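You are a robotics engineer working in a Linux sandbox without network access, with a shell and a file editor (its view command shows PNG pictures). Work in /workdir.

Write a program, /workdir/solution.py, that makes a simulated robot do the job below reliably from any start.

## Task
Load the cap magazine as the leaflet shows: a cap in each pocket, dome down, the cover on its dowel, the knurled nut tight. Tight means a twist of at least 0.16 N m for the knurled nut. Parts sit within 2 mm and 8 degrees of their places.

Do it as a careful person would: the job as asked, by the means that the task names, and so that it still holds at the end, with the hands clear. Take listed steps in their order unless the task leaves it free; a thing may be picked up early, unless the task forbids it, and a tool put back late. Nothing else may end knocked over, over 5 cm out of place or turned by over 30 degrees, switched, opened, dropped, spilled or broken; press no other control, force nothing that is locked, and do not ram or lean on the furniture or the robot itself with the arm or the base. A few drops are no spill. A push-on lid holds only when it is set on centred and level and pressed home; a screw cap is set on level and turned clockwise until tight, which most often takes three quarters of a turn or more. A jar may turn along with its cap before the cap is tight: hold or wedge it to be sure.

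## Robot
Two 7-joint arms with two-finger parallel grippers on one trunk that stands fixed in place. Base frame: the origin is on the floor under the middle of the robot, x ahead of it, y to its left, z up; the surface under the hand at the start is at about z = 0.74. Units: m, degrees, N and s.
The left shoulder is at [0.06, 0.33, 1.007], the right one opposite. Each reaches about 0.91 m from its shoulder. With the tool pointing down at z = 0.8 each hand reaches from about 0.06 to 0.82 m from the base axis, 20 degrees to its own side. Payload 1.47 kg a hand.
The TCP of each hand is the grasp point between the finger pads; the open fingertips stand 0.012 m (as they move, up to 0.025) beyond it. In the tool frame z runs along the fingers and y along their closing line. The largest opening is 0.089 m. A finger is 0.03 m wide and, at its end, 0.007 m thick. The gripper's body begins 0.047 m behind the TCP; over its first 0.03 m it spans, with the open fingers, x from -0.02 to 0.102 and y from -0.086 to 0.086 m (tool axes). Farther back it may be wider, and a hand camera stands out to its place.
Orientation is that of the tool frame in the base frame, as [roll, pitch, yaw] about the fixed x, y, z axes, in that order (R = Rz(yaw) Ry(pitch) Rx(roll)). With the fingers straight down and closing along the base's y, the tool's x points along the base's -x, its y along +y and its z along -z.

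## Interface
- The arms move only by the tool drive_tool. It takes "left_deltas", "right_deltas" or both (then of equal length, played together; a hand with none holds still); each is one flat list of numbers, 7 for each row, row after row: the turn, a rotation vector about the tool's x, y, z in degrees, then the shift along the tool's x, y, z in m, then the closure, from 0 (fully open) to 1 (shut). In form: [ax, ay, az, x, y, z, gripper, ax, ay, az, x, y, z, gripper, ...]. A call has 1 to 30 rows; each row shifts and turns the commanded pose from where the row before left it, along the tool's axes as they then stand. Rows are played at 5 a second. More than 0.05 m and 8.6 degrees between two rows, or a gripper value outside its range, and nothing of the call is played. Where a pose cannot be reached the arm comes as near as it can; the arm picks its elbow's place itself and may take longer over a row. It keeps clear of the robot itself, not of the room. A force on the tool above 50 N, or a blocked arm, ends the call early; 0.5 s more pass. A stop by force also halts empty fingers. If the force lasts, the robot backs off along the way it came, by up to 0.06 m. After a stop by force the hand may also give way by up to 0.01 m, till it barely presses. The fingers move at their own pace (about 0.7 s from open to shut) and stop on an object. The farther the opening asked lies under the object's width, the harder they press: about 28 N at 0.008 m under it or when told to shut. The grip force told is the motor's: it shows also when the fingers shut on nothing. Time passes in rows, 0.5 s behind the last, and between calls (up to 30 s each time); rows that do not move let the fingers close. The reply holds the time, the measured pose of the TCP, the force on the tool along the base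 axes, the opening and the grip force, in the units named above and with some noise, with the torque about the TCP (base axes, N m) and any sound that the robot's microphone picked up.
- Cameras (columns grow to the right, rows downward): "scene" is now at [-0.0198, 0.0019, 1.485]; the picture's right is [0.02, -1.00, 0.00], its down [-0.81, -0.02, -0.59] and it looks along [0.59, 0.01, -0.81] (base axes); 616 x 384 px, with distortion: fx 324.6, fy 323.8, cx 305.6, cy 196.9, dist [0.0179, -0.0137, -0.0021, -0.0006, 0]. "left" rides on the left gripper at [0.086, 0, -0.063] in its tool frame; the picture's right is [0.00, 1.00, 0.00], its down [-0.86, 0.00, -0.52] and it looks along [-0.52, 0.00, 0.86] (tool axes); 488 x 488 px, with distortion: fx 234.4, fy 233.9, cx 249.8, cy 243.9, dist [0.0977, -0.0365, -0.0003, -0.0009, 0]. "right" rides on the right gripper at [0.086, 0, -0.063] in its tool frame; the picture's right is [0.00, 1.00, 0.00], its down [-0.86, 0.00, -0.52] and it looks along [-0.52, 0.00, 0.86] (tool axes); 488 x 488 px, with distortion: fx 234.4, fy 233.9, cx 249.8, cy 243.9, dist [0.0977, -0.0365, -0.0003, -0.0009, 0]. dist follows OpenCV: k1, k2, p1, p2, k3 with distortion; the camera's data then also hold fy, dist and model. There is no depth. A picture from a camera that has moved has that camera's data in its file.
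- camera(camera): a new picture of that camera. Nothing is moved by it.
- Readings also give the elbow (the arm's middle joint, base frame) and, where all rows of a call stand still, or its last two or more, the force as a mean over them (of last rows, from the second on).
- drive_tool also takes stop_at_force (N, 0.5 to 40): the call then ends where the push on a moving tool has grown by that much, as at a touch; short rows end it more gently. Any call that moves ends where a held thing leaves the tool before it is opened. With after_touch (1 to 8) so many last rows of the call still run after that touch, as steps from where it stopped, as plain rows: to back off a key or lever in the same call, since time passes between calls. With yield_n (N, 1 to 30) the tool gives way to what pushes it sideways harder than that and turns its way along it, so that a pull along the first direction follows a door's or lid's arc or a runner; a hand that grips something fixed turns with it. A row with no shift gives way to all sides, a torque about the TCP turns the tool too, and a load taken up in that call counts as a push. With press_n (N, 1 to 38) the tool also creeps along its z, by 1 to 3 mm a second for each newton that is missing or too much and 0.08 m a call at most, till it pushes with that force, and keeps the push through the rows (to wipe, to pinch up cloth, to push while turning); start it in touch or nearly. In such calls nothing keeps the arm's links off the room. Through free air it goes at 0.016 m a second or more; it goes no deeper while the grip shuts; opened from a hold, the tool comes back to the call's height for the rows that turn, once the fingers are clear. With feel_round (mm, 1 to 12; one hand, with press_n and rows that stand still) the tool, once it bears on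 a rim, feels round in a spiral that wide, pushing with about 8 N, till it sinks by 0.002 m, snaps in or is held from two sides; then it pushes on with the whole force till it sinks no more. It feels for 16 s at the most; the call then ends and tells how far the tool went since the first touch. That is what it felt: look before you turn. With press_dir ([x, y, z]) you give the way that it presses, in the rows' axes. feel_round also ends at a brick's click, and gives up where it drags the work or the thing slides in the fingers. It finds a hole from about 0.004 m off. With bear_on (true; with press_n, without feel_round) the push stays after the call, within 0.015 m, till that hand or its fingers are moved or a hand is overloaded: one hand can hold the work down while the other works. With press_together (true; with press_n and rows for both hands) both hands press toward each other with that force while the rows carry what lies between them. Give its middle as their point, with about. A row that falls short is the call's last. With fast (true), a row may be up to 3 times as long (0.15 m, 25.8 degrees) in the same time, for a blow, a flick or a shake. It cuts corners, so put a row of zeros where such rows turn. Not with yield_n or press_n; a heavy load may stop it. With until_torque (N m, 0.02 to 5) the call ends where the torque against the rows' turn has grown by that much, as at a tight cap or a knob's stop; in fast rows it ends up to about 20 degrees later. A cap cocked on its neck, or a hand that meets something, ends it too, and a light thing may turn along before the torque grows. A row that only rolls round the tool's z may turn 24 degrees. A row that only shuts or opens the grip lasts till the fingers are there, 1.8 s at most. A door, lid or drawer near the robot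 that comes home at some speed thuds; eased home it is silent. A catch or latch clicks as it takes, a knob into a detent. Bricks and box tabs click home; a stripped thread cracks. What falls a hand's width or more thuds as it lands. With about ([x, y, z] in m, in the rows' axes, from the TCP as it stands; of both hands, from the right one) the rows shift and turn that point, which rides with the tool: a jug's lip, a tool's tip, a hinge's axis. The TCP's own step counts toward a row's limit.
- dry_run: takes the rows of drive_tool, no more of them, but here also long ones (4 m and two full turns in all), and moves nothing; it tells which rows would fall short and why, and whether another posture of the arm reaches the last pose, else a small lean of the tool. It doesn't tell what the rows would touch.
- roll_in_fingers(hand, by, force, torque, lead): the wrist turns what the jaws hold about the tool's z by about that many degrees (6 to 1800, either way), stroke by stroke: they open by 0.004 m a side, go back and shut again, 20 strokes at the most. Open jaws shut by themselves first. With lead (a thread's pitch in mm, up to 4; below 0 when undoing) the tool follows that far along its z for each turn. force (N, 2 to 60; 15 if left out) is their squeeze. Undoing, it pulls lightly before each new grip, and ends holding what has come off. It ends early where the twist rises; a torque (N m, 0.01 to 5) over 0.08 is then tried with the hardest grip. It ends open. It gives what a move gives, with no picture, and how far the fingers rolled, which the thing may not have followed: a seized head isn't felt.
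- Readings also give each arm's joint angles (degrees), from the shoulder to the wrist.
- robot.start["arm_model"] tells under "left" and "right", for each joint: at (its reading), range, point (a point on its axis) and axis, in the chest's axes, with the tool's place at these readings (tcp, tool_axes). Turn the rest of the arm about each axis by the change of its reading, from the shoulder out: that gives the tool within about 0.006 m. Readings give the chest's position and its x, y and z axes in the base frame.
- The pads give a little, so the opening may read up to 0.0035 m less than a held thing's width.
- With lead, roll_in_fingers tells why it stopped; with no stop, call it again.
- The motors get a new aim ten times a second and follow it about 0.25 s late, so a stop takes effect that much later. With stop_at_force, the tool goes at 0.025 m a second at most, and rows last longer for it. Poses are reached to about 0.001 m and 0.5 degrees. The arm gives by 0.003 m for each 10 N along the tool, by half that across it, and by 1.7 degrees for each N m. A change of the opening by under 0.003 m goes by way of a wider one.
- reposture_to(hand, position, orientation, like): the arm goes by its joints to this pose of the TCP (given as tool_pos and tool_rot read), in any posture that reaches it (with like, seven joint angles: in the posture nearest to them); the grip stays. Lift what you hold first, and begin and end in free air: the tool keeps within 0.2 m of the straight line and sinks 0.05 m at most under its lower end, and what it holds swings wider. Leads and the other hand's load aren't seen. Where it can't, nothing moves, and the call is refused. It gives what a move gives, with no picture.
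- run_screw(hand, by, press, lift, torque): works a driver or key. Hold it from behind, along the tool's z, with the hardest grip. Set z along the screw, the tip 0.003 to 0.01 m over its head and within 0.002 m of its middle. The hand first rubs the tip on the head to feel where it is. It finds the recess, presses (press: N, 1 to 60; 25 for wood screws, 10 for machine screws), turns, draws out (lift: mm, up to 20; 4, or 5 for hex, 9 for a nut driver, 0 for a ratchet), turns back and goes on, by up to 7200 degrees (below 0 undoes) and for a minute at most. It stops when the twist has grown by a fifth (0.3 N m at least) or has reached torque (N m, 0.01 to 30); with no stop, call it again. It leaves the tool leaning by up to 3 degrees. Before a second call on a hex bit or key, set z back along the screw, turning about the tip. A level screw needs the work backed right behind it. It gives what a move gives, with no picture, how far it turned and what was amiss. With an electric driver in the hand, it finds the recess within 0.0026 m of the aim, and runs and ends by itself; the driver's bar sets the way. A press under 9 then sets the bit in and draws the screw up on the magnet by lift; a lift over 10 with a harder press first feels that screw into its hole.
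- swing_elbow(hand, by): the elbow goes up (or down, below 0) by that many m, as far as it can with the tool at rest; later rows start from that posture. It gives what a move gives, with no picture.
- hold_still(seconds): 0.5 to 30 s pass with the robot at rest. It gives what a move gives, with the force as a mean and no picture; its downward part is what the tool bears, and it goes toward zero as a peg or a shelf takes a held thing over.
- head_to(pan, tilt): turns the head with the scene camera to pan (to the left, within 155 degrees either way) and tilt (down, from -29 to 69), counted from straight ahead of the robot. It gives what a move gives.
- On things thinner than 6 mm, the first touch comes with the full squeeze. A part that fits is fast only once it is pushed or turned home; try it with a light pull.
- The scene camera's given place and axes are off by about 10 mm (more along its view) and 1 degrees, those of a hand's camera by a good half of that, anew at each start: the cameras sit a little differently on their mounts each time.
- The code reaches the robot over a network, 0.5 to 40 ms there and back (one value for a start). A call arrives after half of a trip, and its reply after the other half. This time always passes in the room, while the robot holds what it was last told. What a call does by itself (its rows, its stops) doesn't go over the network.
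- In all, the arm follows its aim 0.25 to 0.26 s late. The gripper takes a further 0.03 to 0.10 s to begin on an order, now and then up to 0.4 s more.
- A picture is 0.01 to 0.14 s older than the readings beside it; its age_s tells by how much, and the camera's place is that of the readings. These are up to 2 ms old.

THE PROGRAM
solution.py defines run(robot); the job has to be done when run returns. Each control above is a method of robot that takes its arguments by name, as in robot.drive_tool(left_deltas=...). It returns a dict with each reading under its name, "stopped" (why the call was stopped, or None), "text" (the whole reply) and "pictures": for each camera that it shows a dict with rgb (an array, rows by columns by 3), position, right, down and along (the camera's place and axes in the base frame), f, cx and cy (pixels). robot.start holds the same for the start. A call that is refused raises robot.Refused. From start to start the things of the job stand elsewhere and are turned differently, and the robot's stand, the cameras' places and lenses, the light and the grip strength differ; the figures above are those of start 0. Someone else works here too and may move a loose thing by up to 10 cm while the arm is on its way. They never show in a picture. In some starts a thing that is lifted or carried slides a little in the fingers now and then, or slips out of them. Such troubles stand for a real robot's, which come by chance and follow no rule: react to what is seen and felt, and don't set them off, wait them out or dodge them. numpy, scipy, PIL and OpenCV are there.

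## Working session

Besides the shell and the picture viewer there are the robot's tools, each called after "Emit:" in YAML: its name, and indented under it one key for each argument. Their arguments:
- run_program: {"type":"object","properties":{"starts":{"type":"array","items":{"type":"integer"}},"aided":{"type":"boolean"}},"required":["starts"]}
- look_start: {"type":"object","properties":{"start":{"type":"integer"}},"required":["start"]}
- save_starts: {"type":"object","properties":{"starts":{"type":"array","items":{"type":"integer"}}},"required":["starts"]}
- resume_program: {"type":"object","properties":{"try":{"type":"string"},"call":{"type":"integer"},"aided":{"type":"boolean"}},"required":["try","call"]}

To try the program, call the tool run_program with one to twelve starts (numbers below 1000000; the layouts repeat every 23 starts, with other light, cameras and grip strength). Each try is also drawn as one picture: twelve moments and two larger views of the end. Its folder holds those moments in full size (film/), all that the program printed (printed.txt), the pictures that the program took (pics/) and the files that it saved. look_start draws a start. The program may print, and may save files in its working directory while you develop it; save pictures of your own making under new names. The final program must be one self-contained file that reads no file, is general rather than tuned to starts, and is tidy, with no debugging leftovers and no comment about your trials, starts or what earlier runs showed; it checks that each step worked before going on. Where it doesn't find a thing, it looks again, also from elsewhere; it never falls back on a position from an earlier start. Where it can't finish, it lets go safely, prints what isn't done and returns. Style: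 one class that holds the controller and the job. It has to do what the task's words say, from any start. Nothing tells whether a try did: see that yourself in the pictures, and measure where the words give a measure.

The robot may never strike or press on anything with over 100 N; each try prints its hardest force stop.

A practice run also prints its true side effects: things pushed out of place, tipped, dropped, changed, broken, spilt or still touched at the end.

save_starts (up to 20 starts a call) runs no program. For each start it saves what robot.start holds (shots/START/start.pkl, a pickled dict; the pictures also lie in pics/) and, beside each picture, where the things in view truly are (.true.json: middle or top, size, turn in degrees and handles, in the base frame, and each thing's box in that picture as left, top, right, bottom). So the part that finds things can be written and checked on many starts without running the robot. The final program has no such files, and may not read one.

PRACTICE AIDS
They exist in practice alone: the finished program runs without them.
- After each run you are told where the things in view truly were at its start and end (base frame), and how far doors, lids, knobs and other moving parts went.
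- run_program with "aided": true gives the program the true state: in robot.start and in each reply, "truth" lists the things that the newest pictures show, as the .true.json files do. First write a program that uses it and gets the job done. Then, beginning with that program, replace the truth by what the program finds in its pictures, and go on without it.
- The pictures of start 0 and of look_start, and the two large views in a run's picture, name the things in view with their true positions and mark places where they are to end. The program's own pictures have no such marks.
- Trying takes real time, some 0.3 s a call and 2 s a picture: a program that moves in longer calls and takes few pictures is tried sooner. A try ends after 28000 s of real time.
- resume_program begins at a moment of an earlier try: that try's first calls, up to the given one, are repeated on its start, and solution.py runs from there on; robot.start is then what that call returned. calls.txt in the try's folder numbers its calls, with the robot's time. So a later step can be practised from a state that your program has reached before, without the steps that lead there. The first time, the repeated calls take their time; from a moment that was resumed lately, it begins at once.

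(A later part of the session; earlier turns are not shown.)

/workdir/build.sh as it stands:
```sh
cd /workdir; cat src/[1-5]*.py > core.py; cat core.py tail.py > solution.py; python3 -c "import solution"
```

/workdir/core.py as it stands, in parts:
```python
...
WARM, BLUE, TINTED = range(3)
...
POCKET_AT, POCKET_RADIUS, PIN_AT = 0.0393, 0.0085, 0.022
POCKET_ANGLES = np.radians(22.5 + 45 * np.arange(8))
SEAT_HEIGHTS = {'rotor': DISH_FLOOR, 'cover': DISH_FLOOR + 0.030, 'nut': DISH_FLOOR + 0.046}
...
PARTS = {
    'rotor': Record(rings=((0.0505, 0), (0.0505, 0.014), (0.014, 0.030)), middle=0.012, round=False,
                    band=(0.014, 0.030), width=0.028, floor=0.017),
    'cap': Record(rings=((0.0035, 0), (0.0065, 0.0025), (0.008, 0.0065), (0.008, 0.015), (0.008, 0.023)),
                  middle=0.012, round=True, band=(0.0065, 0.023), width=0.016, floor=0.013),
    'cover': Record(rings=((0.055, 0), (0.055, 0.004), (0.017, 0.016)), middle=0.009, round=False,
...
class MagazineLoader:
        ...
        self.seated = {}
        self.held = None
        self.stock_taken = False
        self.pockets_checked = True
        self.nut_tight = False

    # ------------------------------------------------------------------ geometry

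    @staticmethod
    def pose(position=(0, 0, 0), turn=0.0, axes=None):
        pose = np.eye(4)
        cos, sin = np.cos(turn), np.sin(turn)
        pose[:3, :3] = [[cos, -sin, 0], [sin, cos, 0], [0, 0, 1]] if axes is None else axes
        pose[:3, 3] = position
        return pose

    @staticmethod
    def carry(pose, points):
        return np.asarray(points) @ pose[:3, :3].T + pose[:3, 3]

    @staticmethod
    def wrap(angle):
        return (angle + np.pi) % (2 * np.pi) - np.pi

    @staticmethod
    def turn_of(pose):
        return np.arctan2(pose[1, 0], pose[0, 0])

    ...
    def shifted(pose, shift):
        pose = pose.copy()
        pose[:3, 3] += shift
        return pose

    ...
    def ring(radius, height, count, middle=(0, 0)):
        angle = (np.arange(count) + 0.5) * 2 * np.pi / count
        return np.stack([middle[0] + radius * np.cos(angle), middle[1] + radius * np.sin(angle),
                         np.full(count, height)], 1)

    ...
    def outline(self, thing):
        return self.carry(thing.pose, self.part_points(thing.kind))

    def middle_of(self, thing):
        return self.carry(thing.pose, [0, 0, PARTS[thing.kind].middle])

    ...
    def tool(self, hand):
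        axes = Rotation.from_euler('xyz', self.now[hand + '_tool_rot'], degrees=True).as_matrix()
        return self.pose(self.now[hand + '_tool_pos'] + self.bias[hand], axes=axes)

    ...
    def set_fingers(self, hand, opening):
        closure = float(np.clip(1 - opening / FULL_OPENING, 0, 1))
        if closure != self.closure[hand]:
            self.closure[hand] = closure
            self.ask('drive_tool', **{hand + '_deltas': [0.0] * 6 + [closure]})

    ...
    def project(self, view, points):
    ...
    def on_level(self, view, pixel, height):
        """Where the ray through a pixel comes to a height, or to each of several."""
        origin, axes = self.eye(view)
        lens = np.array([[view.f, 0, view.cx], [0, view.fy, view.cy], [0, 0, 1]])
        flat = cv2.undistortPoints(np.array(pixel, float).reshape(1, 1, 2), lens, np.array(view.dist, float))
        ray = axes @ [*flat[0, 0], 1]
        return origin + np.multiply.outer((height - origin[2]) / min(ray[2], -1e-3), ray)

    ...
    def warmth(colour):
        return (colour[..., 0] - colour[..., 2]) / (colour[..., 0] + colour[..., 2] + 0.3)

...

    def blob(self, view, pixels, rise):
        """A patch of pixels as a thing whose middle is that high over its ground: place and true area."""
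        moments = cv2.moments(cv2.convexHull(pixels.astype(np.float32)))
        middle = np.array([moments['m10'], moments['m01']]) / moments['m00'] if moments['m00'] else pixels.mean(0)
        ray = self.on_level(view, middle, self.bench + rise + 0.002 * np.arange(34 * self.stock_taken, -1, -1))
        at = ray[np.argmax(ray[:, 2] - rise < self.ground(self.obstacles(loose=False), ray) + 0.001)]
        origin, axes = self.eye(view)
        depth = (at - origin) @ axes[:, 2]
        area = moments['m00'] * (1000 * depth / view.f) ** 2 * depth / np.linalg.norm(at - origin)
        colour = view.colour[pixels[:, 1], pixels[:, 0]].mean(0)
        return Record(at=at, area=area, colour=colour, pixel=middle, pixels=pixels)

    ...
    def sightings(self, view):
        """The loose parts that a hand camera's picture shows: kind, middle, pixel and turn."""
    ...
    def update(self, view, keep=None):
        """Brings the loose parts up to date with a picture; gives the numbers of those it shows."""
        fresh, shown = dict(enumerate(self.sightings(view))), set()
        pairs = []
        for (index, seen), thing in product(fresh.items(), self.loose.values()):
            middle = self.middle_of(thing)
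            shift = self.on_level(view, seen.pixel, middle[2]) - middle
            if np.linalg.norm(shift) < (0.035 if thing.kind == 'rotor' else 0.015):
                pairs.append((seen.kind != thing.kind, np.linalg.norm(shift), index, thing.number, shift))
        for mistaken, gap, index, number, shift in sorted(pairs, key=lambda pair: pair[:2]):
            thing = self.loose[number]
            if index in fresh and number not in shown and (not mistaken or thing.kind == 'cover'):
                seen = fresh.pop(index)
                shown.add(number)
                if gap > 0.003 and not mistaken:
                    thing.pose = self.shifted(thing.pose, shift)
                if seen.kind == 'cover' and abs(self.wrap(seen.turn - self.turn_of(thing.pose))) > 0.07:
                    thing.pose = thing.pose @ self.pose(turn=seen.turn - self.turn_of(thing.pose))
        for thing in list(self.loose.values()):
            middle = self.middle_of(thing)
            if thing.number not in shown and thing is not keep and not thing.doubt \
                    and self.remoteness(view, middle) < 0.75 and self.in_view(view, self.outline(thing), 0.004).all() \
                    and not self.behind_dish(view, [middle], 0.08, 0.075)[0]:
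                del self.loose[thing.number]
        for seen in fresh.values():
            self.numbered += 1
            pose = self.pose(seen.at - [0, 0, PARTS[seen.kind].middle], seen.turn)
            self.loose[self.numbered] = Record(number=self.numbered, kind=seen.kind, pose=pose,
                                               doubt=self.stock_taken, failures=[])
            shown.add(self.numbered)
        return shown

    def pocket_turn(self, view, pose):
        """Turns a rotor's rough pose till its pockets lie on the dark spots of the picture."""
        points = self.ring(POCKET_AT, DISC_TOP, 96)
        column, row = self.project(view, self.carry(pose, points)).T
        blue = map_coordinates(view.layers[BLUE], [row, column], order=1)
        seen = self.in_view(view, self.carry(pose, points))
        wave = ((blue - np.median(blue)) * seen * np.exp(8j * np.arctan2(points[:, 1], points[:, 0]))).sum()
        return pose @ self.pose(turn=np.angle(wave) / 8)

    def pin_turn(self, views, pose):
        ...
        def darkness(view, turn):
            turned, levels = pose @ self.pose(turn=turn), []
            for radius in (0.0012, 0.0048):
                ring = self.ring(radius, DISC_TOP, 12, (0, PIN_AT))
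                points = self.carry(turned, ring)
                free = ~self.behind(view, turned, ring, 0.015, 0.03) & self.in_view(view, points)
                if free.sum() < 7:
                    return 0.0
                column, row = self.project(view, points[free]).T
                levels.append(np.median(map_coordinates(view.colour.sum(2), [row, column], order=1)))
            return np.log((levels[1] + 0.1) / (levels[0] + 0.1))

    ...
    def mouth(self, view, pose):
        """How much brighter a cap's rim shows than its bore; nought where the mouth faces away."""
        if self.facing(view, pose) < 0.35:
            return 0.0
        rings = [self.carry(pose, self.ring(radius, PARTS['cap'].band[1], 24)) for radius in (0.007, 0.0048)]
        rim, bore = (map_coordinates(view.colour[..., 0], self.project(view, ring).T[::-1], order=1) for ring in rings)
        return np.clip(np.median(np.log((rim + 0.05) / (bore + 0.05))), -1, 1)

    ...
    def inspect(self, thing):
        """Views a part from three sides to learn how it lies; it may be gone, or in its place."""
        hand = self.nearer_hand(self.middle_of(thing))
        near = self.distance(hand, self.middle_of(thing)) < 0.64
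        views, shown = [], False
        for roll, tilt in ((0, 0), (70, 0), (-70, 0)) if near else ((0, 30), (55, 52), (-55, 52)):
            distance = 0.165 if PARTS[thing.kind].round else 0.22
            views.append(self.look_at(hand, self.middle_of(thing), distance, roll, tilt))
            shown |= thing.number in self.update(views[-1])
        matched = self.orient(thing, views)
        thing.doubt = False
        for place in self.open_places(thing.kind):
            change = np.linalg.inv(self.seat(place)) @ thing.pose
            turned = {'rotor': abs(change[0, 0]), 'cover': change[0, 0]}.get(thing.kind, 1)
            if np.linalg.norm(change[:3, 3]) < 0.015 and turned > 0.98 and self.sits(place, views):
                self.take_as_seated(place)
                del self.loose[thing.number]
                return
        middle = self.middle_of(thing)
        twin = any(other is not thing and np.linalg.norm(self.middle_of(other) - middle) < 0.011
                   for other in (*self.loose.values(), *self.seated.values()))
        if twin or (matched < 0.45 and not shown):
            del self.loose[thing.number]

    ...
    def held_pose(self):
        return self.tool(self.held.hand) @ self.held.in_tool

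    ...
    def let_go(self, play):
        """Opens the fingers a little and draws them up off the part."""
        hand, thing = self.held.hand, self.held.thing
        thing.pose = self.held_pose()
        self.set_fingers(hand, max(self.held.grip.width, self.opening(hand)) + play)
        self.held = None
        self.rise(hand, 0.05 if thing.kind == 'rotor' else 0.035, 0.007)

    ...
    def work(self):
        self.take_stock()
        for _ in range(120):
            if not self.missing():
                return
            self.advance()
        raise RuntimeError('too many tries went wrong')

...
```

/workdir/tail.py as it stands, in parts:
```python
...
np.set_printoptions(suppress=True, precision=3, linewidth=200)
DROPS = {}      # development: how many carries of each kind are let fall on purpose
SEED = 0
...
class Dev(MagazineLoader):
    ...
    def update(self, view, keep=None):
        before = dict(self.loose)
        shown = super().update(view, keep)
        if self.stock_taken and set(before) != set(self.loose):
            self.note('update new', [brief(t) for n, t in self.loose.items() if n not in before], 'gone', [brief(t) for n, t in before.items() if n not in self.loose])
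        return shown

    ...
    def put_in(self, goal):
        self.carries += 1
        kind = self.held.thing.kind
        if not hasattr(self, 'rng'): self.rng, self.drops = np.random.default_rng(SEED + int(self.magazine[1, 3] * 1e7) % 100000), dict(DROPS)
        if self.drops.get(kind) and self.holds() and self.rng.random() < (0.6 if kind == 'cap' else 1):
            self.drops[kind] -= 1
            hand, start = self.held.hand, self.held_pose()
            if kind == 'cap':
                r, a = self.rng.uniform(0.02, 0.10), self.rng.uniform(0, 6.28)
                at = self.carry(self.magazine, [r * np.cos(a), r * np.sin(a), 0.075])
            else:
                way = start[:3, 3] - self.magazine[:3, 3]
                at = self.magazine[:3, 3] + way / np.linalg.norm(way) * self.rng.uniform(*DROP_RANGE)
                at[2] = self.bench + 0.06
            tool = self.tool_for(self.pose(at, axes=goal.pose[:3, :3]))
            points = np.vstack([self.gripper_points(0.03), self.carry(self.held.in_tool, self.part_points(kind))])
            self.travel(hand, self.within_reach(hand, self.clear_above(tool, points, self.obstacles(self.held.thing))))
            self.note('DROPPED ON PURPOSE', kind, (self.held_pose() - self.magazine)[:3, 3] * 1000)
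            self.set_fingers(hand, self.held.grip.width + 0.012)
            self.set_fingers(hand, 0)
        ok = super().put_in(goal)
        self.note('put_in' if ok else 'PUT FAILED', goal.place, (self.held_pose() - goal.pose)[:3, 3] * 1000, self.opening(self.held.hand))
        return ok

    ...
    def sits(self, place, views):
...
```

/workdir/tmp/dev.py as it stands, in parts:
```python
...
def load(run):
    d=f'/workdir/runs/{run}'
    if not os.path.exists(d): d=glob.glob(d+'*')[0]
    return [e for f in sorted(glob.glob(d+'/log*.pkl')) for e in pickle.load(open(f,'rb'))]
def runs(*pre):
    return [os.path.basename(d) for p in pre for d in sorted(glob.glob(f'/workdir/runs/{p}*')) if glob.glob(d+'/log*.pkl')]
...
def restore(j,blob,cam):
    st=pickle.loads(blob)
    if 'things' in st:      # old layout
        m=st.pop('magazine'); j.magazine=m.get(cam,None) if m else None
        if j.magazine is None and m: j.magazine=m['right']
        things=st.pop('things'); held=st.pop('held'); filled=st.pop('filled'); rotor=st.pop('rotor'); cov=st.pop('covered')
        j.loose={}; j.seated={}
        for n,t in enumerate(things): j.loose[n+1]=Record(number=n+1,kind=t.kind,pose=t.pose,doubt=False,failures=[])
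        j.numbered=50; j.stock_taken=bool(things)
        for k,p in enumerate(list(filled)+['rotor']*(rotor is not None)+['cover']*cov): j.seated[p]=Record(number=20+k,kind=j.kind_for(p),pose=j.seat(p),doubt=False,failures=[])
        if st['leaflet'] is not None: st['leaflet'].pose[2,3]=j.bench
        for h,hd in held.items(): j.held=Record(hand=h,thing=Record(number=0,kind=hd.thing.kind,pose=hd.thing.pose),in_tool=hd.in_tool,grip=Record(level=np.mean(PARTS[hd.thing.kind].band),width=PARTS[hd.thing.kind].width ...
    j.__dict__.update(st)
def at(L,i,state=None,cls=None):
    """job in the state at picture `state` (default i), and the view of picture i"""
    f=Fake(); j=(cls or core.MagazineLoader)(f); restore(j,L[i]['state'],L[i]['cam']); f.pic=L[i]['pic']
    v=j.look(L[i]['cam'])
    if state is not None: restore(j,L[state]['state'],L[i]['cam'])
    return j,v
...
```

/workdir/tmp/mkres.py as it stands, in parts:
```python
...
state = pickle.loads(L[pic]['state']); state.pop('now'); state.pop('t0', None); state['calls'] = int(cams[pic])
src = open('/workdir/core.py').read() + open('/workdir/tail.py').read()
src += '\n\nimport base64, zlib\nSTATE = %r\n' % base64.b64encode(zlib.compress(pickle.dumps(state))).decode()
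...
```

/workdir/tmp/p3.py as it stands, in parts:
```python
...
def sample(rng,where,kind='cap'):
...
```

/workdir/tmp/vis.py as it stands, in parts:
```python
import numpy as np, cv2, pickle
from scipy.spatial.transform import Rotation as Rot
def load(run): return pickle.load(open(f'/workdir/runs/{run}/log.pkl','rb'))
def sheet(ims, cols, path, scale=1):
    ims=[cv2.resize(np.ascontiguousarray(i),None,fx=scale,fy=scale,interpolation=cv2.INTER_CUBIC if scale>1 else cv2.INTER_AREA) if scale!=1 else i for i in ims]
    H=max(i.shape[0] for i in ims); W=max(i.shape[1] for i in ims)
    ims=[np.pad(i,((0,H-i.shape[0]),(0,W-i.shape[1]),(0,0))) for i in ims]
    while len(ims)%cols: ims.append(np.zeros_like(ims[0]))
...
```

View /workdir/tmp/o.png

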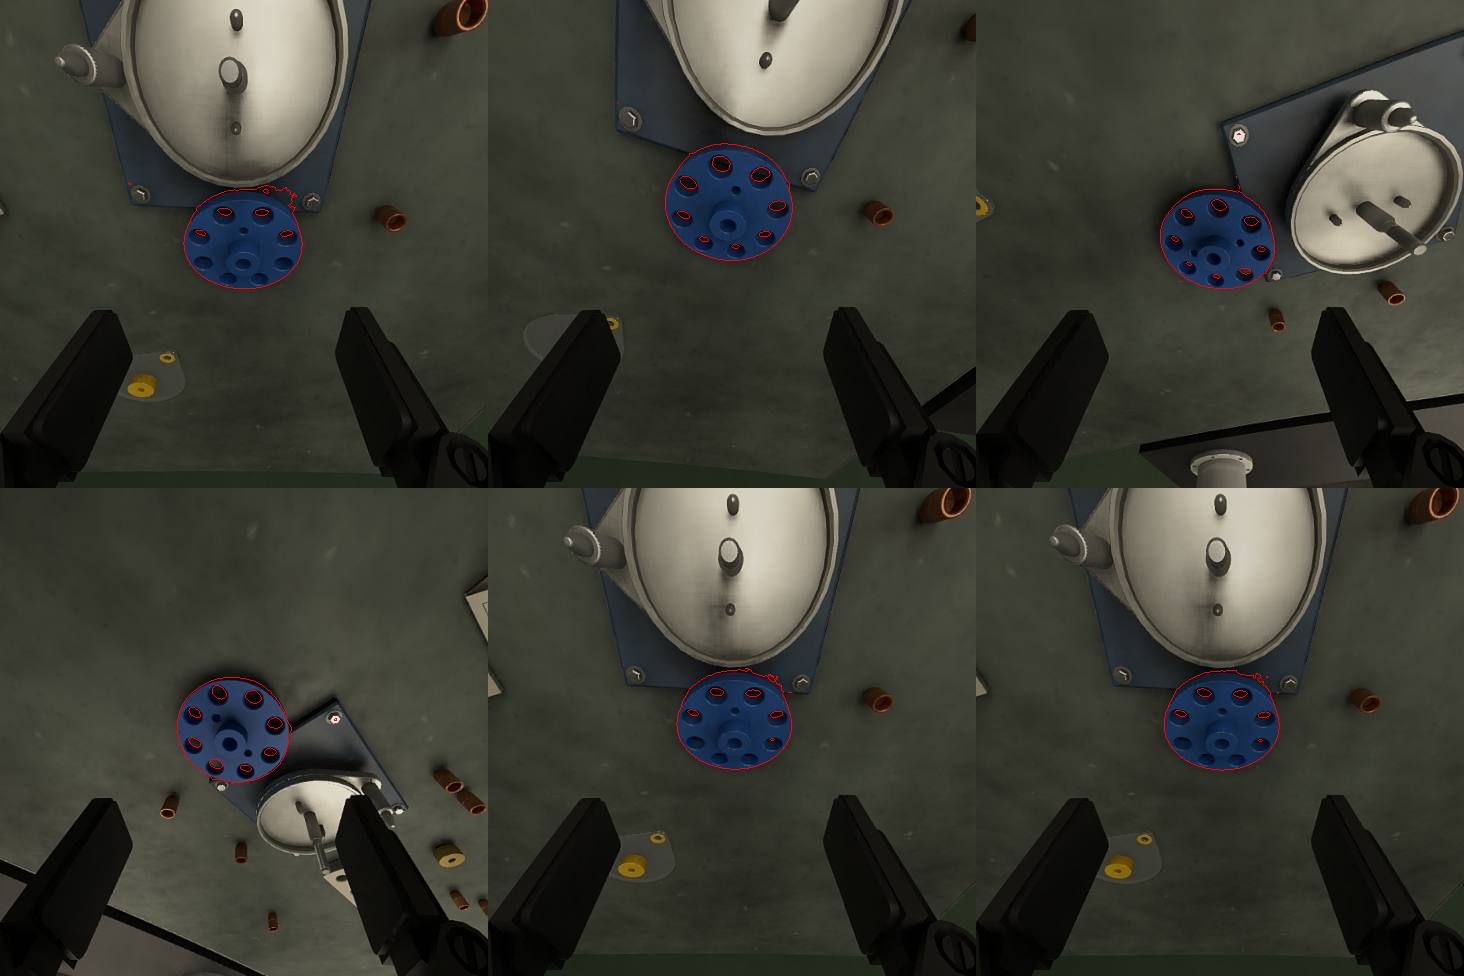

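```bash
cd /workdir; cat > tmp/ed.py <<'EOF'
def sub(path, old, new, count=1):
    s=open(path).read()
    assert s.count(old)>=1, (path, old)
    if count==1: assert s.count(old)==1, (path, old, s.count(old))
    open(path,'w').write(s.replace(old,new))
H,S,P,L,J=['/workdir/src/%s.py'%n for n in ('1_head','2_see','3_parts','4_plan','5_job')]
T='/workdir/tail.py'
EOF
python3 - <<'EOF'
import sys; sys.path.insert(0,'tmp')
from ed import *
sub(P,'''    def blob(self, view, pixels, rise):
        """A patch of pixels as a thing whose middle is that high over its ground: place and true area."""
        moments = cv2.moments(cv2.convexHull(pixels.astype(np.float32)))
        middle = np.array([moments['m10'], moments['m01']]) / moments['m00'] if moments['m00'] else pixels.mean(0)
''','''    @staticmethod
    def hull(pixels):
        """The middle and the area of the convex hull of some pixels."""
        moments = cv2.moments(cv2.convexHull(pixels.astype(np.float32)))
        area = moments['m00']
        return np.array([moments['m10'], moments['m01']]) / area if area else pixels.mean(0), area

    def blob(self, view, pixels, rise):
        """A patch of pixels as a thing whose middle is that high over its ground: place and true area."""
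        middle, area = self.hull(pixels)
''')
sub(P,"        area = moments['m00'] * (1000 * depth","        area *= (1000 * depth")
sub(P,'''            shift = self.on_level(view, seen.pixel, middle[2]) - middle
''','''            expected = self.hull(self.project(view, middle if thing.kind == 'cover' else self.outline(thing)))[0]
            shift = self.on_level(view, seen.pixel, middle[2]) - self.on_level(view, expected, middle[2])
''')
sub(P,'''                if gap > 0.003 and not mistaken:
                    thing.pose = self.shifted(thing.pose, shift)
                if seen.kind == 'cover' and abs(self.wrap(seen.turn - self.turn_of(thing.pose))) > 0.07:
                    thing.pose = thing.pose @ self.pose(turn=seen.turn - self.turn_of(thing.pose))
''','''                if not mistaken and (thing.doubt or not thing.exact):
                    turn = self.wrap(seen.turn - self.turn_of(thing.pose)) * (seen.kind == 'cover')
                    thing.pose = self.shifted(thing.pose, shift * (gap > 0.002)) @ self.pose(turn=turn * (abs(turn) > 0.07))
''')
sub(P,"doubt=self.stock_taken, failures=[])","exact=False, doubt=self.stock_taken, failures=[])")
sub(P,"        thing.doubt = False\n        for place in","        thing.doubt, thing.exact = False, True\n        for place in")
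sub(P,"if np.linalg.norm(change[:3, 3]) < 0.015 and turned","if np.hypot(*change[:2, 3]) < 0.015 and turned")
sub(J,"        thing.pose = self.held_pose()\n        self.set_fingers(hand, max(self.held","        thing.pose, thing.exact = self.held_pose(), True\n        self.set_fingers(hand, max(self.held")
s=open('tmp/dev.py').read()
s=s.replace("    j.__dict__.update(st)\n","    j.__dict__.update(st)\n    for t in j.loose.values():\n        if not hasattr(t,'exact'): t.exact=False\n")
open('tmp/dev.py','w').write(s)
EOF
sh build.sh; cd tmp; cat > u1.py <<'EOF'
from dev import *
# how far the sighting-based position is from the fitted one, in approach pictures
import collections
res=collections.defaultdict(list)
for run in runs(*sys.argv[1:]):
    L=load(run)
    for i in range(len(L)-2):
        if L[i]['stack'][-1]=='approach' and L[i+1]['stack'][-1]=='approach' and L[i-1]['stack'][-1]!='approach':
            j0,_=at(L,i); j,v=at(L,i,i+1)
            moved=[n for n,t in j.loose.items() if n in j0.loose and np.linalg.norm(j.middle_of(t)[:2]-v.tool[:2,3])<0.08]
            if not moved: continue
            t=j.loose[min(moved,key=lambda n:np.linalg.norm(j.middle_of(j.loose[n])-j.carry(v.tool,[0,0,.09])))]
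            seen=[s for s in j.sightings(v) if s.kind==t.kind]
            if not seen: continue
            m=j.middle_of(t); e=j.hull(j.project(v,m if t.kind=='cover' else j.outline(t)))[0]
            s=min(seen,key=lambda s:np.linalg.norm(s.pixel-e))
            res[t.kind].append([np.linalg.norm(j.on_level(v,s.pixel,m[2])-m),np.linalg.norm(j.on_level(v,s.pixel,m[2])-j.on_level(v,e,m[2]))])
for k,r in res.items(): print(k,len(r),np.percentile(np.array(r)*1000,[50,90,100],axis=0).T)
EOF
python3 u1.py 019 018_start1 018_start5
```

```text
rotor 19 [[6.796 7.366 9.285]
 [0.533 0.681 0.781]]
cap 91 [[2.055 2.447 4.214]
 [0.466 0.821 5.039]]
cover 7 [[0.992 1.198 1.47 ]
 [0.992 1.198 1.47 ]]
nut 8 [[1.574 3.176 4.72 ]
 [0.799 2.442 4.251]]
```

```bash
cd /workdir/tmp; cat > k1.py <<'EOF'
from dev import *
from scipy.ndimage import map_coordinates
rows=[]
for run in runs(*sys.argv[1:]):
    L=load(run)
    for i in range(len(L)-1):
        if 'check_pockets' in L[i]['stack'] and 'check_pockets' in L[i+1]['stack']:
            j,v1=at(L,i); j,v2=at(L,i+1)
            for p in range(8):
                seat=j.seat(p); ring=j.carry(seat,j.ring(.007,.023,24))
                w=[np.median(map_coordinates(j.warmth(v.colour),j.project(v,ring).T[::-1],order=1)) for v in (v1,v2)]
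                rows.append((bool(j.sits(p,[v1,v2])),min(w),max(w),run,i,p))
for ok in (True,False):
    r=sorted([x for x in rows if x[0]==ok],key=lambda x:x[1])
    print(ok,len(r)); 
    for x in (r[:4] if ok else r[-8:]): print('  ',np.round(x[1:3],2),x[3:])
EOF
python3 k1.py 019
```

```text
True 26
   [0.12 0.26] ('019_start12', 67, 6)
   [0.21 0.26] ('019_start3', 116, 6)
   [0.22 0.25] ('019_start3', 93, 7)
   [0.22 0.24] ('019_start3', 116, 2)
False 102
   [-0.28 -0.25] ('019_start0', 34, 5)
   [-0.27 -0.26] ('019_start3', 34, 5)
   [-0.27 -0.22] ('019_start3', 59, 5)
   [-0.25 -0.16] ('019_start12', 51, 6)
   [-0.25 -0.18] ('019_start12', 38, 6)
   [-0.24 -0.18] ('019_start3', 68, 5)
   [-0.16  0.01] ('019_start3', 68, 7)
   [0.02 0.03] ('019_start3', 59, 7)
```

```bash
cd /workdir; python3 - <<'EOF'
import sys; sys.path.insert(0,'tmp')
from ed import *
sub(P,'''                    turn = self.wrap(seen.turn - self.turn_of(thing.pose)) * (seen.kind == 'cover')
                    thing.pose = self.shifted(thing.pose, shift * (gap > 0.002)) @ self.pose(turn=turn * (abs(turn) > 0.07))
''','''                    turn = self.wrap(seen.turn - self.turn_of(thing.pose))
                    if seen.kind == 'cover' and abs(turn) > 0.07:
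                        thing.pose = thing.pose @ self.pose(turn=turn)
                    if gap > 0.002:
                        thing.pose = self.shifted(thing.pose, shift)
''')
sub(S,'''    @staticmethod
    def warmth(colour):''','''    def sample(self, view, layer, points):
        return map_coordinates(layer, self.project(view, points).T[::-1], order=1)

    @staticmethod
    def warmth(colour):''')
sub(P,'''        column, row = self.project(view, self.carry(pose, points)).T
        blue = map_coordinates(view.layers[BLUE], [row, column], order=1)
''','''        blue = self.sample(view, view.layers[BLUE], self.carry(pose, points))
''')
sub(P,'''                column, row = self.project(view, points[free]).T
                levels.append(np.median(map_coordinates(view.colour.sum(2), [row, column], order=1)))
''','''                levels.append(np.median(self.sample(view, view.colour.sum(2), points[free])))
''')
sub(P,'''        rings = [self.carry(pose, self.ring(radius, PARTS['cap'].band[1], 24)) for radius in (0.007, 0.0048)]
        rim, bore = (map_coordinates(view.colour[..., 0], self.project(view, ring).T[::-1], order=1) for ring in rings)
''','''        rim, bore = (self.sample(view, view.colour[..., 0], self.carry(pose, self.ring(radius, CAP_HEIGHT, 24)))
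                     for radius in (CAP_RIM, 0.0048))
''')
sub(P,'''        return matched > 0.45 and np.abs(values[:3]).max() < (0.003 if kind == 'cap' else 0.002) \\
            and (kind != 'nut' or self.nut_tight)
''','''        if kind == 'cap':
            rim = self.carry(seat, self.ring(CAP_RIM, CAP_HEIGHT, 24))
            copper = any(np.median(self.sample(view, self.warmth(view.colour), rim)) > 0.1 for view in views)
            return copper and matched > 0.45 and np.abs(values[:3]).max() < 0.003
        return matched > 0.45 and np.abs(values[:3]).max() < 0.002 and (kind != 'nut' or self.nut_tight)
''')
sub(H,"POCKET_ANGLES = np","CAP_RIM, CAP_HEIGHT = 0.007, 0.023\nPOCKET_ANGLES = np")
EOF
sh build.sh; cd tmp; cat > k2.py <<'EOF'
from dev import *
rows=[]
for run in runs(*sys.argv[1:]):
    L=load(run)
    for i in range(len(L)):
        if L[i]['stack'][-1] in('transfer','load'):
            j,v=at(L,i)
            caps=[t for t in j.loose.values() if t.kind=='cap' and t.pose[2,3]>j.bench+.03 and np.linalg.norm(t.pose[:2,3]-v.tool[:2,3])<.05]
            if not caps: continue
            p=min(range(8),key=lambda p:np.linalg.norm((j.seat(p)-caps[0].pose)[:3,3]))
            rim=j.carry(j.seat(p),j.ring(.007,.023,24))
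            rows.append((round(float(np.median(j.sample(v,j.warmth(v.colour),rim))),2),bool(j.sits(p,[v])),run,i))
print(len(rows),sorted(rows)[:8])
EOF
python3 k2.py 018 019
```

```text
86 [(0.21, True, '018_start10', 74), (0.21, True, '018_start14', 53), (0.22, True, '018_start0', 76), (0.22, True, '018_start10', 48), (0.22, True, '018_start14', 327), (0.23, True, '018_start0', 44), (0.23, True, '018_start15', 86), (0.23, True, '018_start2', 52)]
```

```bash
cd /workdir; sed -i "s/^DROPS = {} /DROPS = {'cap': 2, 'rotor': 1, 'cover': 1, 'nut': 2} /" solution.py; sed -i "s/for _ in range(120):/for _ in range(80):/" solution.py; grep -n "^DROPS\|range(80)" solution.py
```

```text
1421:        for _ in range(80):
1453:DROPS = {'cap': 2, 'rotor': 1, 'cover': 1, 'nut': 2}      # development: how many carries of each kind are let fall on purpose
```

Emit:
run_program:
  starts: [0,14,4,9,12,6]
  aided: true

```text
start 0: the program ran to its end; ended at 758 s after 525 calls; force stops 0; side effects: mag nut on the floor; picture: runs/020_start0/film.png
truly, at the start (base frame, m): blue rotor middle [0.369, 0.114, 0.755], turned -70.0 degrees; clear cover middle [0.525, 0.392, 0.748], turned -71.0 degrees; domed copper cap middle [0.346, -0.231, 0.751], turned 30.0 degrees; domed copper cap middle [0.613, -0.398, 0.751], turned 72.0 degrees; domed copper cap middle [0.422, -0.237, 0.751], turned -102.0 degrees; domed copper cap middle [0.724, -0.133, 0.751], turned 107.0 degrees; domed copper cap middle [0.582, 0.125, 0.751], turned 38.0 degrees; domed copper cap middle [0.438, -0.023, 0.751], turned 162.0 degrees; domed copper cap middle [0.66, -0.267, 0.751], turned -2.0 degrees; domed copper cap middle [0.393, -0.134, 0.751], turned -1.0 degrees;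 knurled nut middle [0.756, 0.016, 0.749], turned -54.0 degrees
truly, at the end (base frame, m): blue rotor middle [0.575, 0.0, 0.789], turned -89.0 degrees; clear cover middle [0.586, 0.0, 0.812], turned -90.0 degrees; domed copper cap middle [0.539, -0.015, 0.785], turned 118.0 degrees; domed copper cap middle [0.56, 0.036, 0.785], turned 105.0 degrees; domed copper cap middle [0.539, 0.015, 0.785], turned -58.0 degrees; domed copper cap middle [0.59, -0.036, 0.785], turned 67.0 degrees; domed copper cap middle [0.59, 0.036, 0.785], turned 14.0 degrees; domed copper cap middle [0.611, 0.015, 0.785], turned 80.0 degrees; domed copper cap middle [0.611, -0.015, 0.785], turned 56.0 degrees; domed copper cap middle [0.56, -0.036, 0.785], turned 26.0 degrees
Not done (no nut was found): 1 nut
real 944 pics 131

start 14: the program ran to its end; ended at 649 s after 388 calls; force stops 0; side effects: none; picture: runs/020_start14/film.png
truly, at the start (base frame, m): blue rotor middle [0.602, 0.09, 0.755], turned -118.0 degrees; clear cover middle [0.656, 0.381, 0.748], turned 140.0 degrees; domed copper cap middle [0.66, -0.316, 0.751], turned 9.0 degrees; domed copper cap middle [0.454, -0.016, 0.751], turned -171.0 degrees; domed copper cap middle [0.768, -0.218, 0.751], turned 149.0 degrees; domed copper cap middle [0.733, -0.122, 0.751], turned 131.0 degrees; domed copper cap middle [0.673, -0.209, 0.751], turned -10.0 degrees; domed copper cap middle [0.378, -0.194, 0.751], turned 104.0 degrees; domed copper cap middle [0.751, -0.065, 0.751], turned 151.0 degrees; domed copper cap middle [0.742, -0.416, 0.751], turned 178.0 degrees; knurled nut middle [0.446, -0.162, 0.749], turned -142.0 degrees
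truly, at the end (base frame, m): blue rotor middle [0.575, -0.1, 0.789], turned -90.0 degrees; clear cover middle [0.656, 0.381, 0.748], turned 140.0 degrees; domed copper cap middle [0.611, -0.085, 0.785], turned -44.0 degrees; domed copper cap middle [0.56, -0.136, 0.785], turned 127.0 degrees; domed copper cap middle [0.59, -0.064, 0.785], turned 88.0 degrees; domed copper cap middle [0.564, -0.233, 0.748], turned 84.0 degrees; domed copper cap middle [0.611, -0.115, 0.785], turned 103.0 degrees; domed copper cap middle [0.56, -0.064, 0.785], turned 107.0 degrees; domed copper cap middle [0.59, -0.136, 0.785], turned 128.0 degrees; domed copper cap middle [0.539, -0.085, 0.785], turned -95.0 degrees; knurled nut middle [0.446, -0.162, 0.749], turned -142.0 degrees
Not done (the cap could not be put in): 1 cap, 1 cover, 1 nut
real 869 pics 121

start 4: the program ran to its end; ended at 1543 s after 875 calls; force stops 0; side effects: none; picture: runs/020_start4/film.png
truly, at the start (base frame, m): blue rotor middle [0.566, 0.213, 0.755], turned -77.0 degrees; clear cover middle [0.692, 0.388, 0.748], turned 144.0 degrees; domed copper cap middle [0.45, 0.136, 0.751], turned -119.0 degrees; domed copper cap middle [0.647, -0.276, 0.751], turned 98.0 degrees; domed copper cap middle [0.379, -0.165, 0.751], turned 9.0 degrees; domed copper cap middle [0.457, 0.017, 0.751], turned 95.0 degrees; domed copper cap middle [0.714, -0.061, 0.751], turned -20.0 degrees; domed copper cap middle [0.524, -0.384, 0.751], turned -10.0 degrees; domed copper cap middle [0.704, -0.012, 0.751], turned 83.0 degrees; domed copper cap middle [0.676, -0.332, 0.751], turned 167.0 degrees; knurled nut middle [0.667, -0.151, 0.749], turned 67.0 degrees
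truly, at the end (base frame, m): blue rotor middle [0.575, 0.05, 0.789], turned -90.0 degrees; clear cover middle [0.586, 0.05, 0.812], turned -90.0 degrees; domed copper cap middle [0.611, 0.035, 0.785], turned 159.0 degrees; domed copper cap middle [0.59, 0.014, 0.785], turned 144.0 degrees; domed copper cap middle [0.611, 0.065, 0.785], turned 16.0 degrees; domed copper cap middle [0.59, 0.086, 0.786], turned 103.0 degrees; domed copper cap middle [0.539, 0.036, 0.785], turned 107.0 degrees; domed copper cap middle [0.56, 0.086, 0.785], turned 2.0 degrees; domed copper cap middle [0.539, 0.065, 0.786], turned -166.0 degrees; domed copper cap middle [0.56, 0.014, 0.785], turned -26.0 degrees; knurled nut middle [0.575, 0.05, 0.829], turned -36.0 degrees
real 1797 pics 205

start 9: the program ran to its end; ended at 1002 s after 581 calls; force stops 0; side effects: none; picture: runs/020_start9/film.png
truly, at the start (base frame, m): blue rotor middle [0.516, 0.122, 0.755], turned -14.0 degrees; clear cover middle [0.509, 0.286, 0.748], turned 81.0 degrees; domed copper cap middle [0.671, 0.089, 0.751], turned -161.0 degrees; domed copper cap middle [0.747, -0.115, 0.751], turned -167.0 degrees; domed copper cap middle [0.415, -0.293, 0.751], turned -101.0 degrees; domed copper cap middle [0.453, -0.078, 0.751], turned 22.0 degrees; domed copper cap middle [0.492, -0.252, 0.751], turned -28.0 degrees; domed copper cap middle [0.775, -0.23, 0.751], turned 148.0 degrees; domed copper cap middle [0.728, -0.253, 0.751], turned 82.0 degrees; domed copper cap middle [0.464, -0.141, 0.751], turned 165.0 degrees; knurled nut middle [0.491, 0.007, 0.749], turned 140.0 degrees
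truly, at the end (base frame, m): blue rotor middle [0.625, -0.05, 0.789], turned -90.0 degrees; clear cover middle [0.636, -0.05, 0.812], turned -90.0 degrees; domed copper cap middle [0.589, -0.065, 0.785], turned 177.0 degrees; domed copper cap middle [0.61, -0.014, 0.785], turned -90.0 degrees; domed copper cap middle [0.661, -0.035, 0.785], turned -162.0 degrees; domed copper cap middle [0.661, -0.064, 0.785], turned 45.0 degrees; domed copper cap middle [0.589, -0.035, 0.785], turned 73.0 degrees; domed copper cap middle [0.64, -0.014, 0.785], turned 123.0 degrees; knurled nut middle [0.625, -0.05, 0.829], turned -147.0 degrees
real 1252 pics 137

start 12: the program ran to its end; ended at 1139 s after 664 calls; force stops 0; side effects: none; picture: runs/020_start12/film.png
truly, at the start (base frame, m): blue rotor middle [0.486, 0.277, 0.755], turned -20.0 degrees; clear cover middle [0.662, 0.313, 0.748], turned -176.0 degrees; domed copper cap middle [0.727, -0.235, 0.751], turned -34.0 degrees; domed copper cap middle [0.476, 0.116, 0.751], turned 178.0 degrees; domed copper cap middle [0.52, -0.143, 0.751], turned -140.0 degrees; domed copper cap middle [0.763, -0.118, 0.751], turned 165.0 degrees; domed copper cap middle [0.655, -0.256, 0.751], turned -76.0 degrees; domed copper cap middle [0.728, 0.214, 0.751], turned -153.0 degrees; domed copper cap middle [0.694, -0.09, 0.751], turned -117.0 degrees; domed copper cap middle [0.536, -0.041, 0.751], turned 121.0 degrees; knurled nut middle [0.768, 0.06, 0.749], turned 29.0 degrees
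truly, at the end (base frame, m): blue rotor middle [0.625, 0.1, 0.789], turned -90.0 degrees; clear cover middle [0.635, 0.1, 0.812], turned -90.0 degrees; domed copper cap middle [0.589, 0.085, 0.785], turned 56.0 degrees; domed copper cap middle [0.61, 0.136, 0.785], turned 155.0 degrees; domed copper cap middle [0.61, 0.064, 0.785], turned -148.0 degrees; domed copper cap middle [0.64, 0.064, 0.785], turned -178.0 degrees; domed copper cap middle [0.661, 0.115, 0.785], turned -123.0 degrees; domed copper cap middle [0.64, 0.136, 0.785], turned -146.0 degrees; domed copper cap middle [0.661, 0.085, 0.785], turned -56.0 degrees; knurled nut middle [0.625, 0.1, 0.829], turned -14.0 degrees
real 1346 pics 155

start 6: the program ran to its end; ended at 1255 s after 734 calls; force stops 0; side effects: none; picture: runs/020_start6/film.png
truly, at the start (base frame, m): blue rotor middle [0.527, 0.346, 0.755], turned 179.0 degrees; clear cover middle [0.786, 0.3, 0.748], turned 10.0 degrees; domed copper cap middle [0.782, -0.065, 0.751], turned -138.0 degrees; domed copper cap middle [0.438, -0.198, 0.751], turned 51.0 degrees; domed copper cap middle [0.511, 0.077, 0.751], turned 18.0 degrees; domed copper cap middle [0.812, -0.163, 0.751], turned 170.0 degrees; domed copper cap middle [0.555, 0.15, 0.751], turned 89.0 degrees; domed copper cap middle [0.741, -0.291, 0.751], turned 52.0 degrees; domed copper cap middle [0.452, -0.261, 0.751], turned -48.0 degrees; domed copper cap middle [0.553, -0.185, 0.751], turned 30.0 degrees; knurled nut middle [0.66, 0.205, 0.749], turned 69.0 degrees
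truly, at the end (base frame, m): blue rotor middle [0.625, 0.05, 0.789], turned -90.0 degrees; clear cover middle [0.635, 0.05, 0.812], turned -90.0 degrees; domed copper cap middle [0.61, 0.086, 0.785], turned -115.0 degrees; domed copper cap middle [0.661, 0.065, 0.785], turned 54.0 degrees; domed copper cap middle [0.589, 0.065, 0.785], turned 102.0 degrees; domed copper cap middle [0.589, 0.035, 0.785], turned 136.0 degrees; domed copper cap middle [0.661, 0.035, 0.785], turned 105.0 degrees; domed copper cap middle [0.61, 0.014, 0.785], turned -78.0 degrees; domed copper cap middle [0.64, 0.014, 0.785], turned 64.0 degrees; knurled nut middle [0.625, 0.05, 0.829], turned -129.0 degrees
real 1447 pics 165
```

```bash
cd /workdir; cat > tmp/n.sh <<'EOF'
grep -v " hold \| put_in \|  sits [0-9rcn]\|calib\|things \|tray \|roll_in_fingers  \| measure .* \(0\.[6-9]\|1\.0\)[0-9]*$\| plan .*lean 0 to 0.*-> [0-9] " /workdir/runs/$1/notes.txt | sed 's/pockets.*CHANGED.*/& !!/; /!!$/!s/pockets .*/pockets/; s/; the commanded pose.*{/ {/; s/ at \[[^]]*\] span/ span/' | cut -c1-${2:-170}
EOF
sh tmp/n.sh 020_start14 | tail -32; echo; sh tmp/n.sh 020_start0 | tail -14
```

```text
148 50 231.6 orient cap#14(564.8 -233.7 748.6 lean 90 to -6 turn -96 ?) 0.76
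152 52 244.0 pockets
166 54 262.1 DROPPED ON PURPOSE cap [ 22.121   1.799 104.582]
168 54 263.9 PUT FAILED 1 [  7.207 -34.561  68.138] 0.0
171 55 267.6 update new ['cap#15(596.3 -98.0 800.6 lean 0 to 0 turn 0 ?)'] gone []
179 59 281.8 orient cap#15(596.3 -97.7 800.2 lean 0 to 0 turn 20 ?) 0.76
183 61 293.9 pockets
313 85 439.8 NO PLAN cap#14(564.8 -233.7 748.6 lean 90 to -6 turn -96)
320 88 454.6 orient cap#14(564.8 -233.8 748.6 lean 90 to -6 turn -96 ?) 0.76
320 88 454.6 NO PLAN cap#14(564.8 -233.8 748.6 lean 90 to -6 turn -96)
326 91 471.6 orient cap#14(564.7 -233.7 748.6 lean 90 to -5 turn -95 ?) 0.72
326 91 471.6 NO PLAN cap#14(564.7 -233.7 748.6 lean 90 to -5 turn -95)
332 94 488.0 orient cap#14(564.8 -233.7 748.6 lean 90 to -5 turn -95 ?) 0.74
332 94 488.0 NO PLAN cap#14(564.8 -233.7 748.6 lean 90 to -5 turn -95)
338 97 504.7 orient cap#14(564.7 -233.7 748.6 lean 90 to -6 turn -96 ?) 0.73
338 97 504.7 NO PLAN cap#14(564.7 -233.7 748.6 lean 90 to -6 turn -96)
344 100 521.6 orient cap#14(564.8 -233.8 748.6 lean 90 to -5 turn -95 ?) 0.74
344 100 521.6 NO PLAN cap#14(564.8 -233.8 748.6 lean 90 to -5 turn -95)
350 103 538.5 orient cap#14(564.7 -233.7 748.6 lean 90 to -5 turn -95 ?) 0.75
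350 103 538.5 NO PLAN cap#14(564.7 -233.7 748.6 lean 90 to -5 turn -95)
356 106 555.1 orient cap#14(564.8 -233.7 748.6 lean 90 to -5 turn -95 ?) 0.74
356 106 555.1 NO PLAN cap#14(564.8 -233.7 748.6 lean 90 to -5 turn -95)
362 109 572.0 orient cap#14(564.9 -233.7 748.6 lean 90 to -4 turn -94 ?) 0.74
362 109 572.0 NO PLAN cap#14(564.9 -233.7 748.6 lean 90 to -4 turn -94)
368 112 588.9 orient cap#14(564.7 -234.0 748.6 lean 90 to -6 turn -96 ?) 0.73
368 112 588.9 NO PLAN cap#14(564.7 -234.0 748.6 lean 90 to -6 turn -96)
374 115 605.7 orient cap#14(564.9 -233.9 748.6 lean 90 to -6 turn -96 ?) 0.76
374 115 605.7 NO PLAN cap#14(564.9 -233.9 748.6 lean 90 to -6 turn -96)
380 118 622.0 orient cap#14(564.8 -233.8 748.6 lean 90 to -6 turn -96 ?) 0.75
380 118 622.0 NO PLAN cap#14(564.8 -233.8 748.6 lean 90 to -6 turn -96)
386 121 638.8 orient cap#14(564.7 -233.6 748.6 lean 90 to -6 turn -96 ?) 0.7
386 121 638.8 NO PLAN cap#14(564.7 -233.6 748.6 lean 90 to -6 turn -96)

399 98 561.0 plan cover#11(515.3 389.5 750.5 lean 0 to 0 turn 19) left [0. 0. 0.] span 0.034 play 0.012 -> cover [ 0.575 -0.   ] cost 1.3 cpu 0.3
412 100 584.5 DROPPED ON PURPOSE cover [-13.538 100.079  72.09 ]
414 100 586.5 PUT FAILED cover [-13.387 100.061   8.589] 0.0001
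417 101 590.0 update new ['cover#16(558.0 117.1 750.5 lean 0 to 0 turn 5 ?)'] gone []
425 105 605.8 orient cover#16(558.4 115.4 758.7 lean 10 to 80 turn 6 ?) 0.91
429 107 615.8 pockets
429 107 615.8 plan cover#16(558.4 115.4 758.7 lean 10 to 80 turn 6) left [-100.    0.  -10.] span 0.034 play 0.012 -> cover [ 0.575 -0.   ] cost 1.4 cpu 0.1
448 111 637.0 plan nut#6(756.8 16.4 750.5 lean 0 to 0 turn 0) left [-15.  22.  22.] span 0.03 play 0.012 -> bench [ 0.44 -0.04] cost 2.3 cpu 0.8
470 113 664.6 put_down nut#6(440.6 -40.5 750.5 lean 0 to 0 turn 16)
470 113 664.6 plan nut#6(440.6 -40.5 750.5 lean 0 to 0 turn 16) left [-30.   0.  -0.] span 0.03 play 0.012 -> nut [ 0.575 -0.   ] cost 0.8 cpu 0.5
482 115 679.4 DROPPED ON PURPOSE nut [-60.133 -19.274  84.751]
484 115 681.4 PUT FAILED nut [-60.089 -19.402  -3.348] 0.0
489 117 686.6 SEARCH nut
504 123 714.1 reply drive_tool  {'heard': 'thud'} 
```

```bash
cd /workdir/tmp; python3 v1.py 020_start0 115 116 117 118 119 120 121 122 && cp o.png o2.png; python3 v1.py 020_start14 85 86 87; grep "tray" ../runs/020_start14/notes.txt; cat v1.py
```

```text
50 23 87.9 tray (array([ 0.56 , -0.329]), array([0.092, 0.048])) leaflet (array([ 0.814, -0.204]), np.float64(4.0), np.float64(0.214))
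from dev import *
L=load(sys.argv[1]); idx=[int(a) for a in sys.argv[2:]]
ims=[]
for i in idx:
    im=L[i]['pic']['rgb'].copy(); cv2.putText(im,str(i)+' '+L[i]['stack'][-1],(5,20),0,0.6,(255,0,0),2); ims.append(cv2.resize(im,(488,488)))
sheet(ims,min(4,len(ims)),'/workdir/tmp/o.png',1)
```

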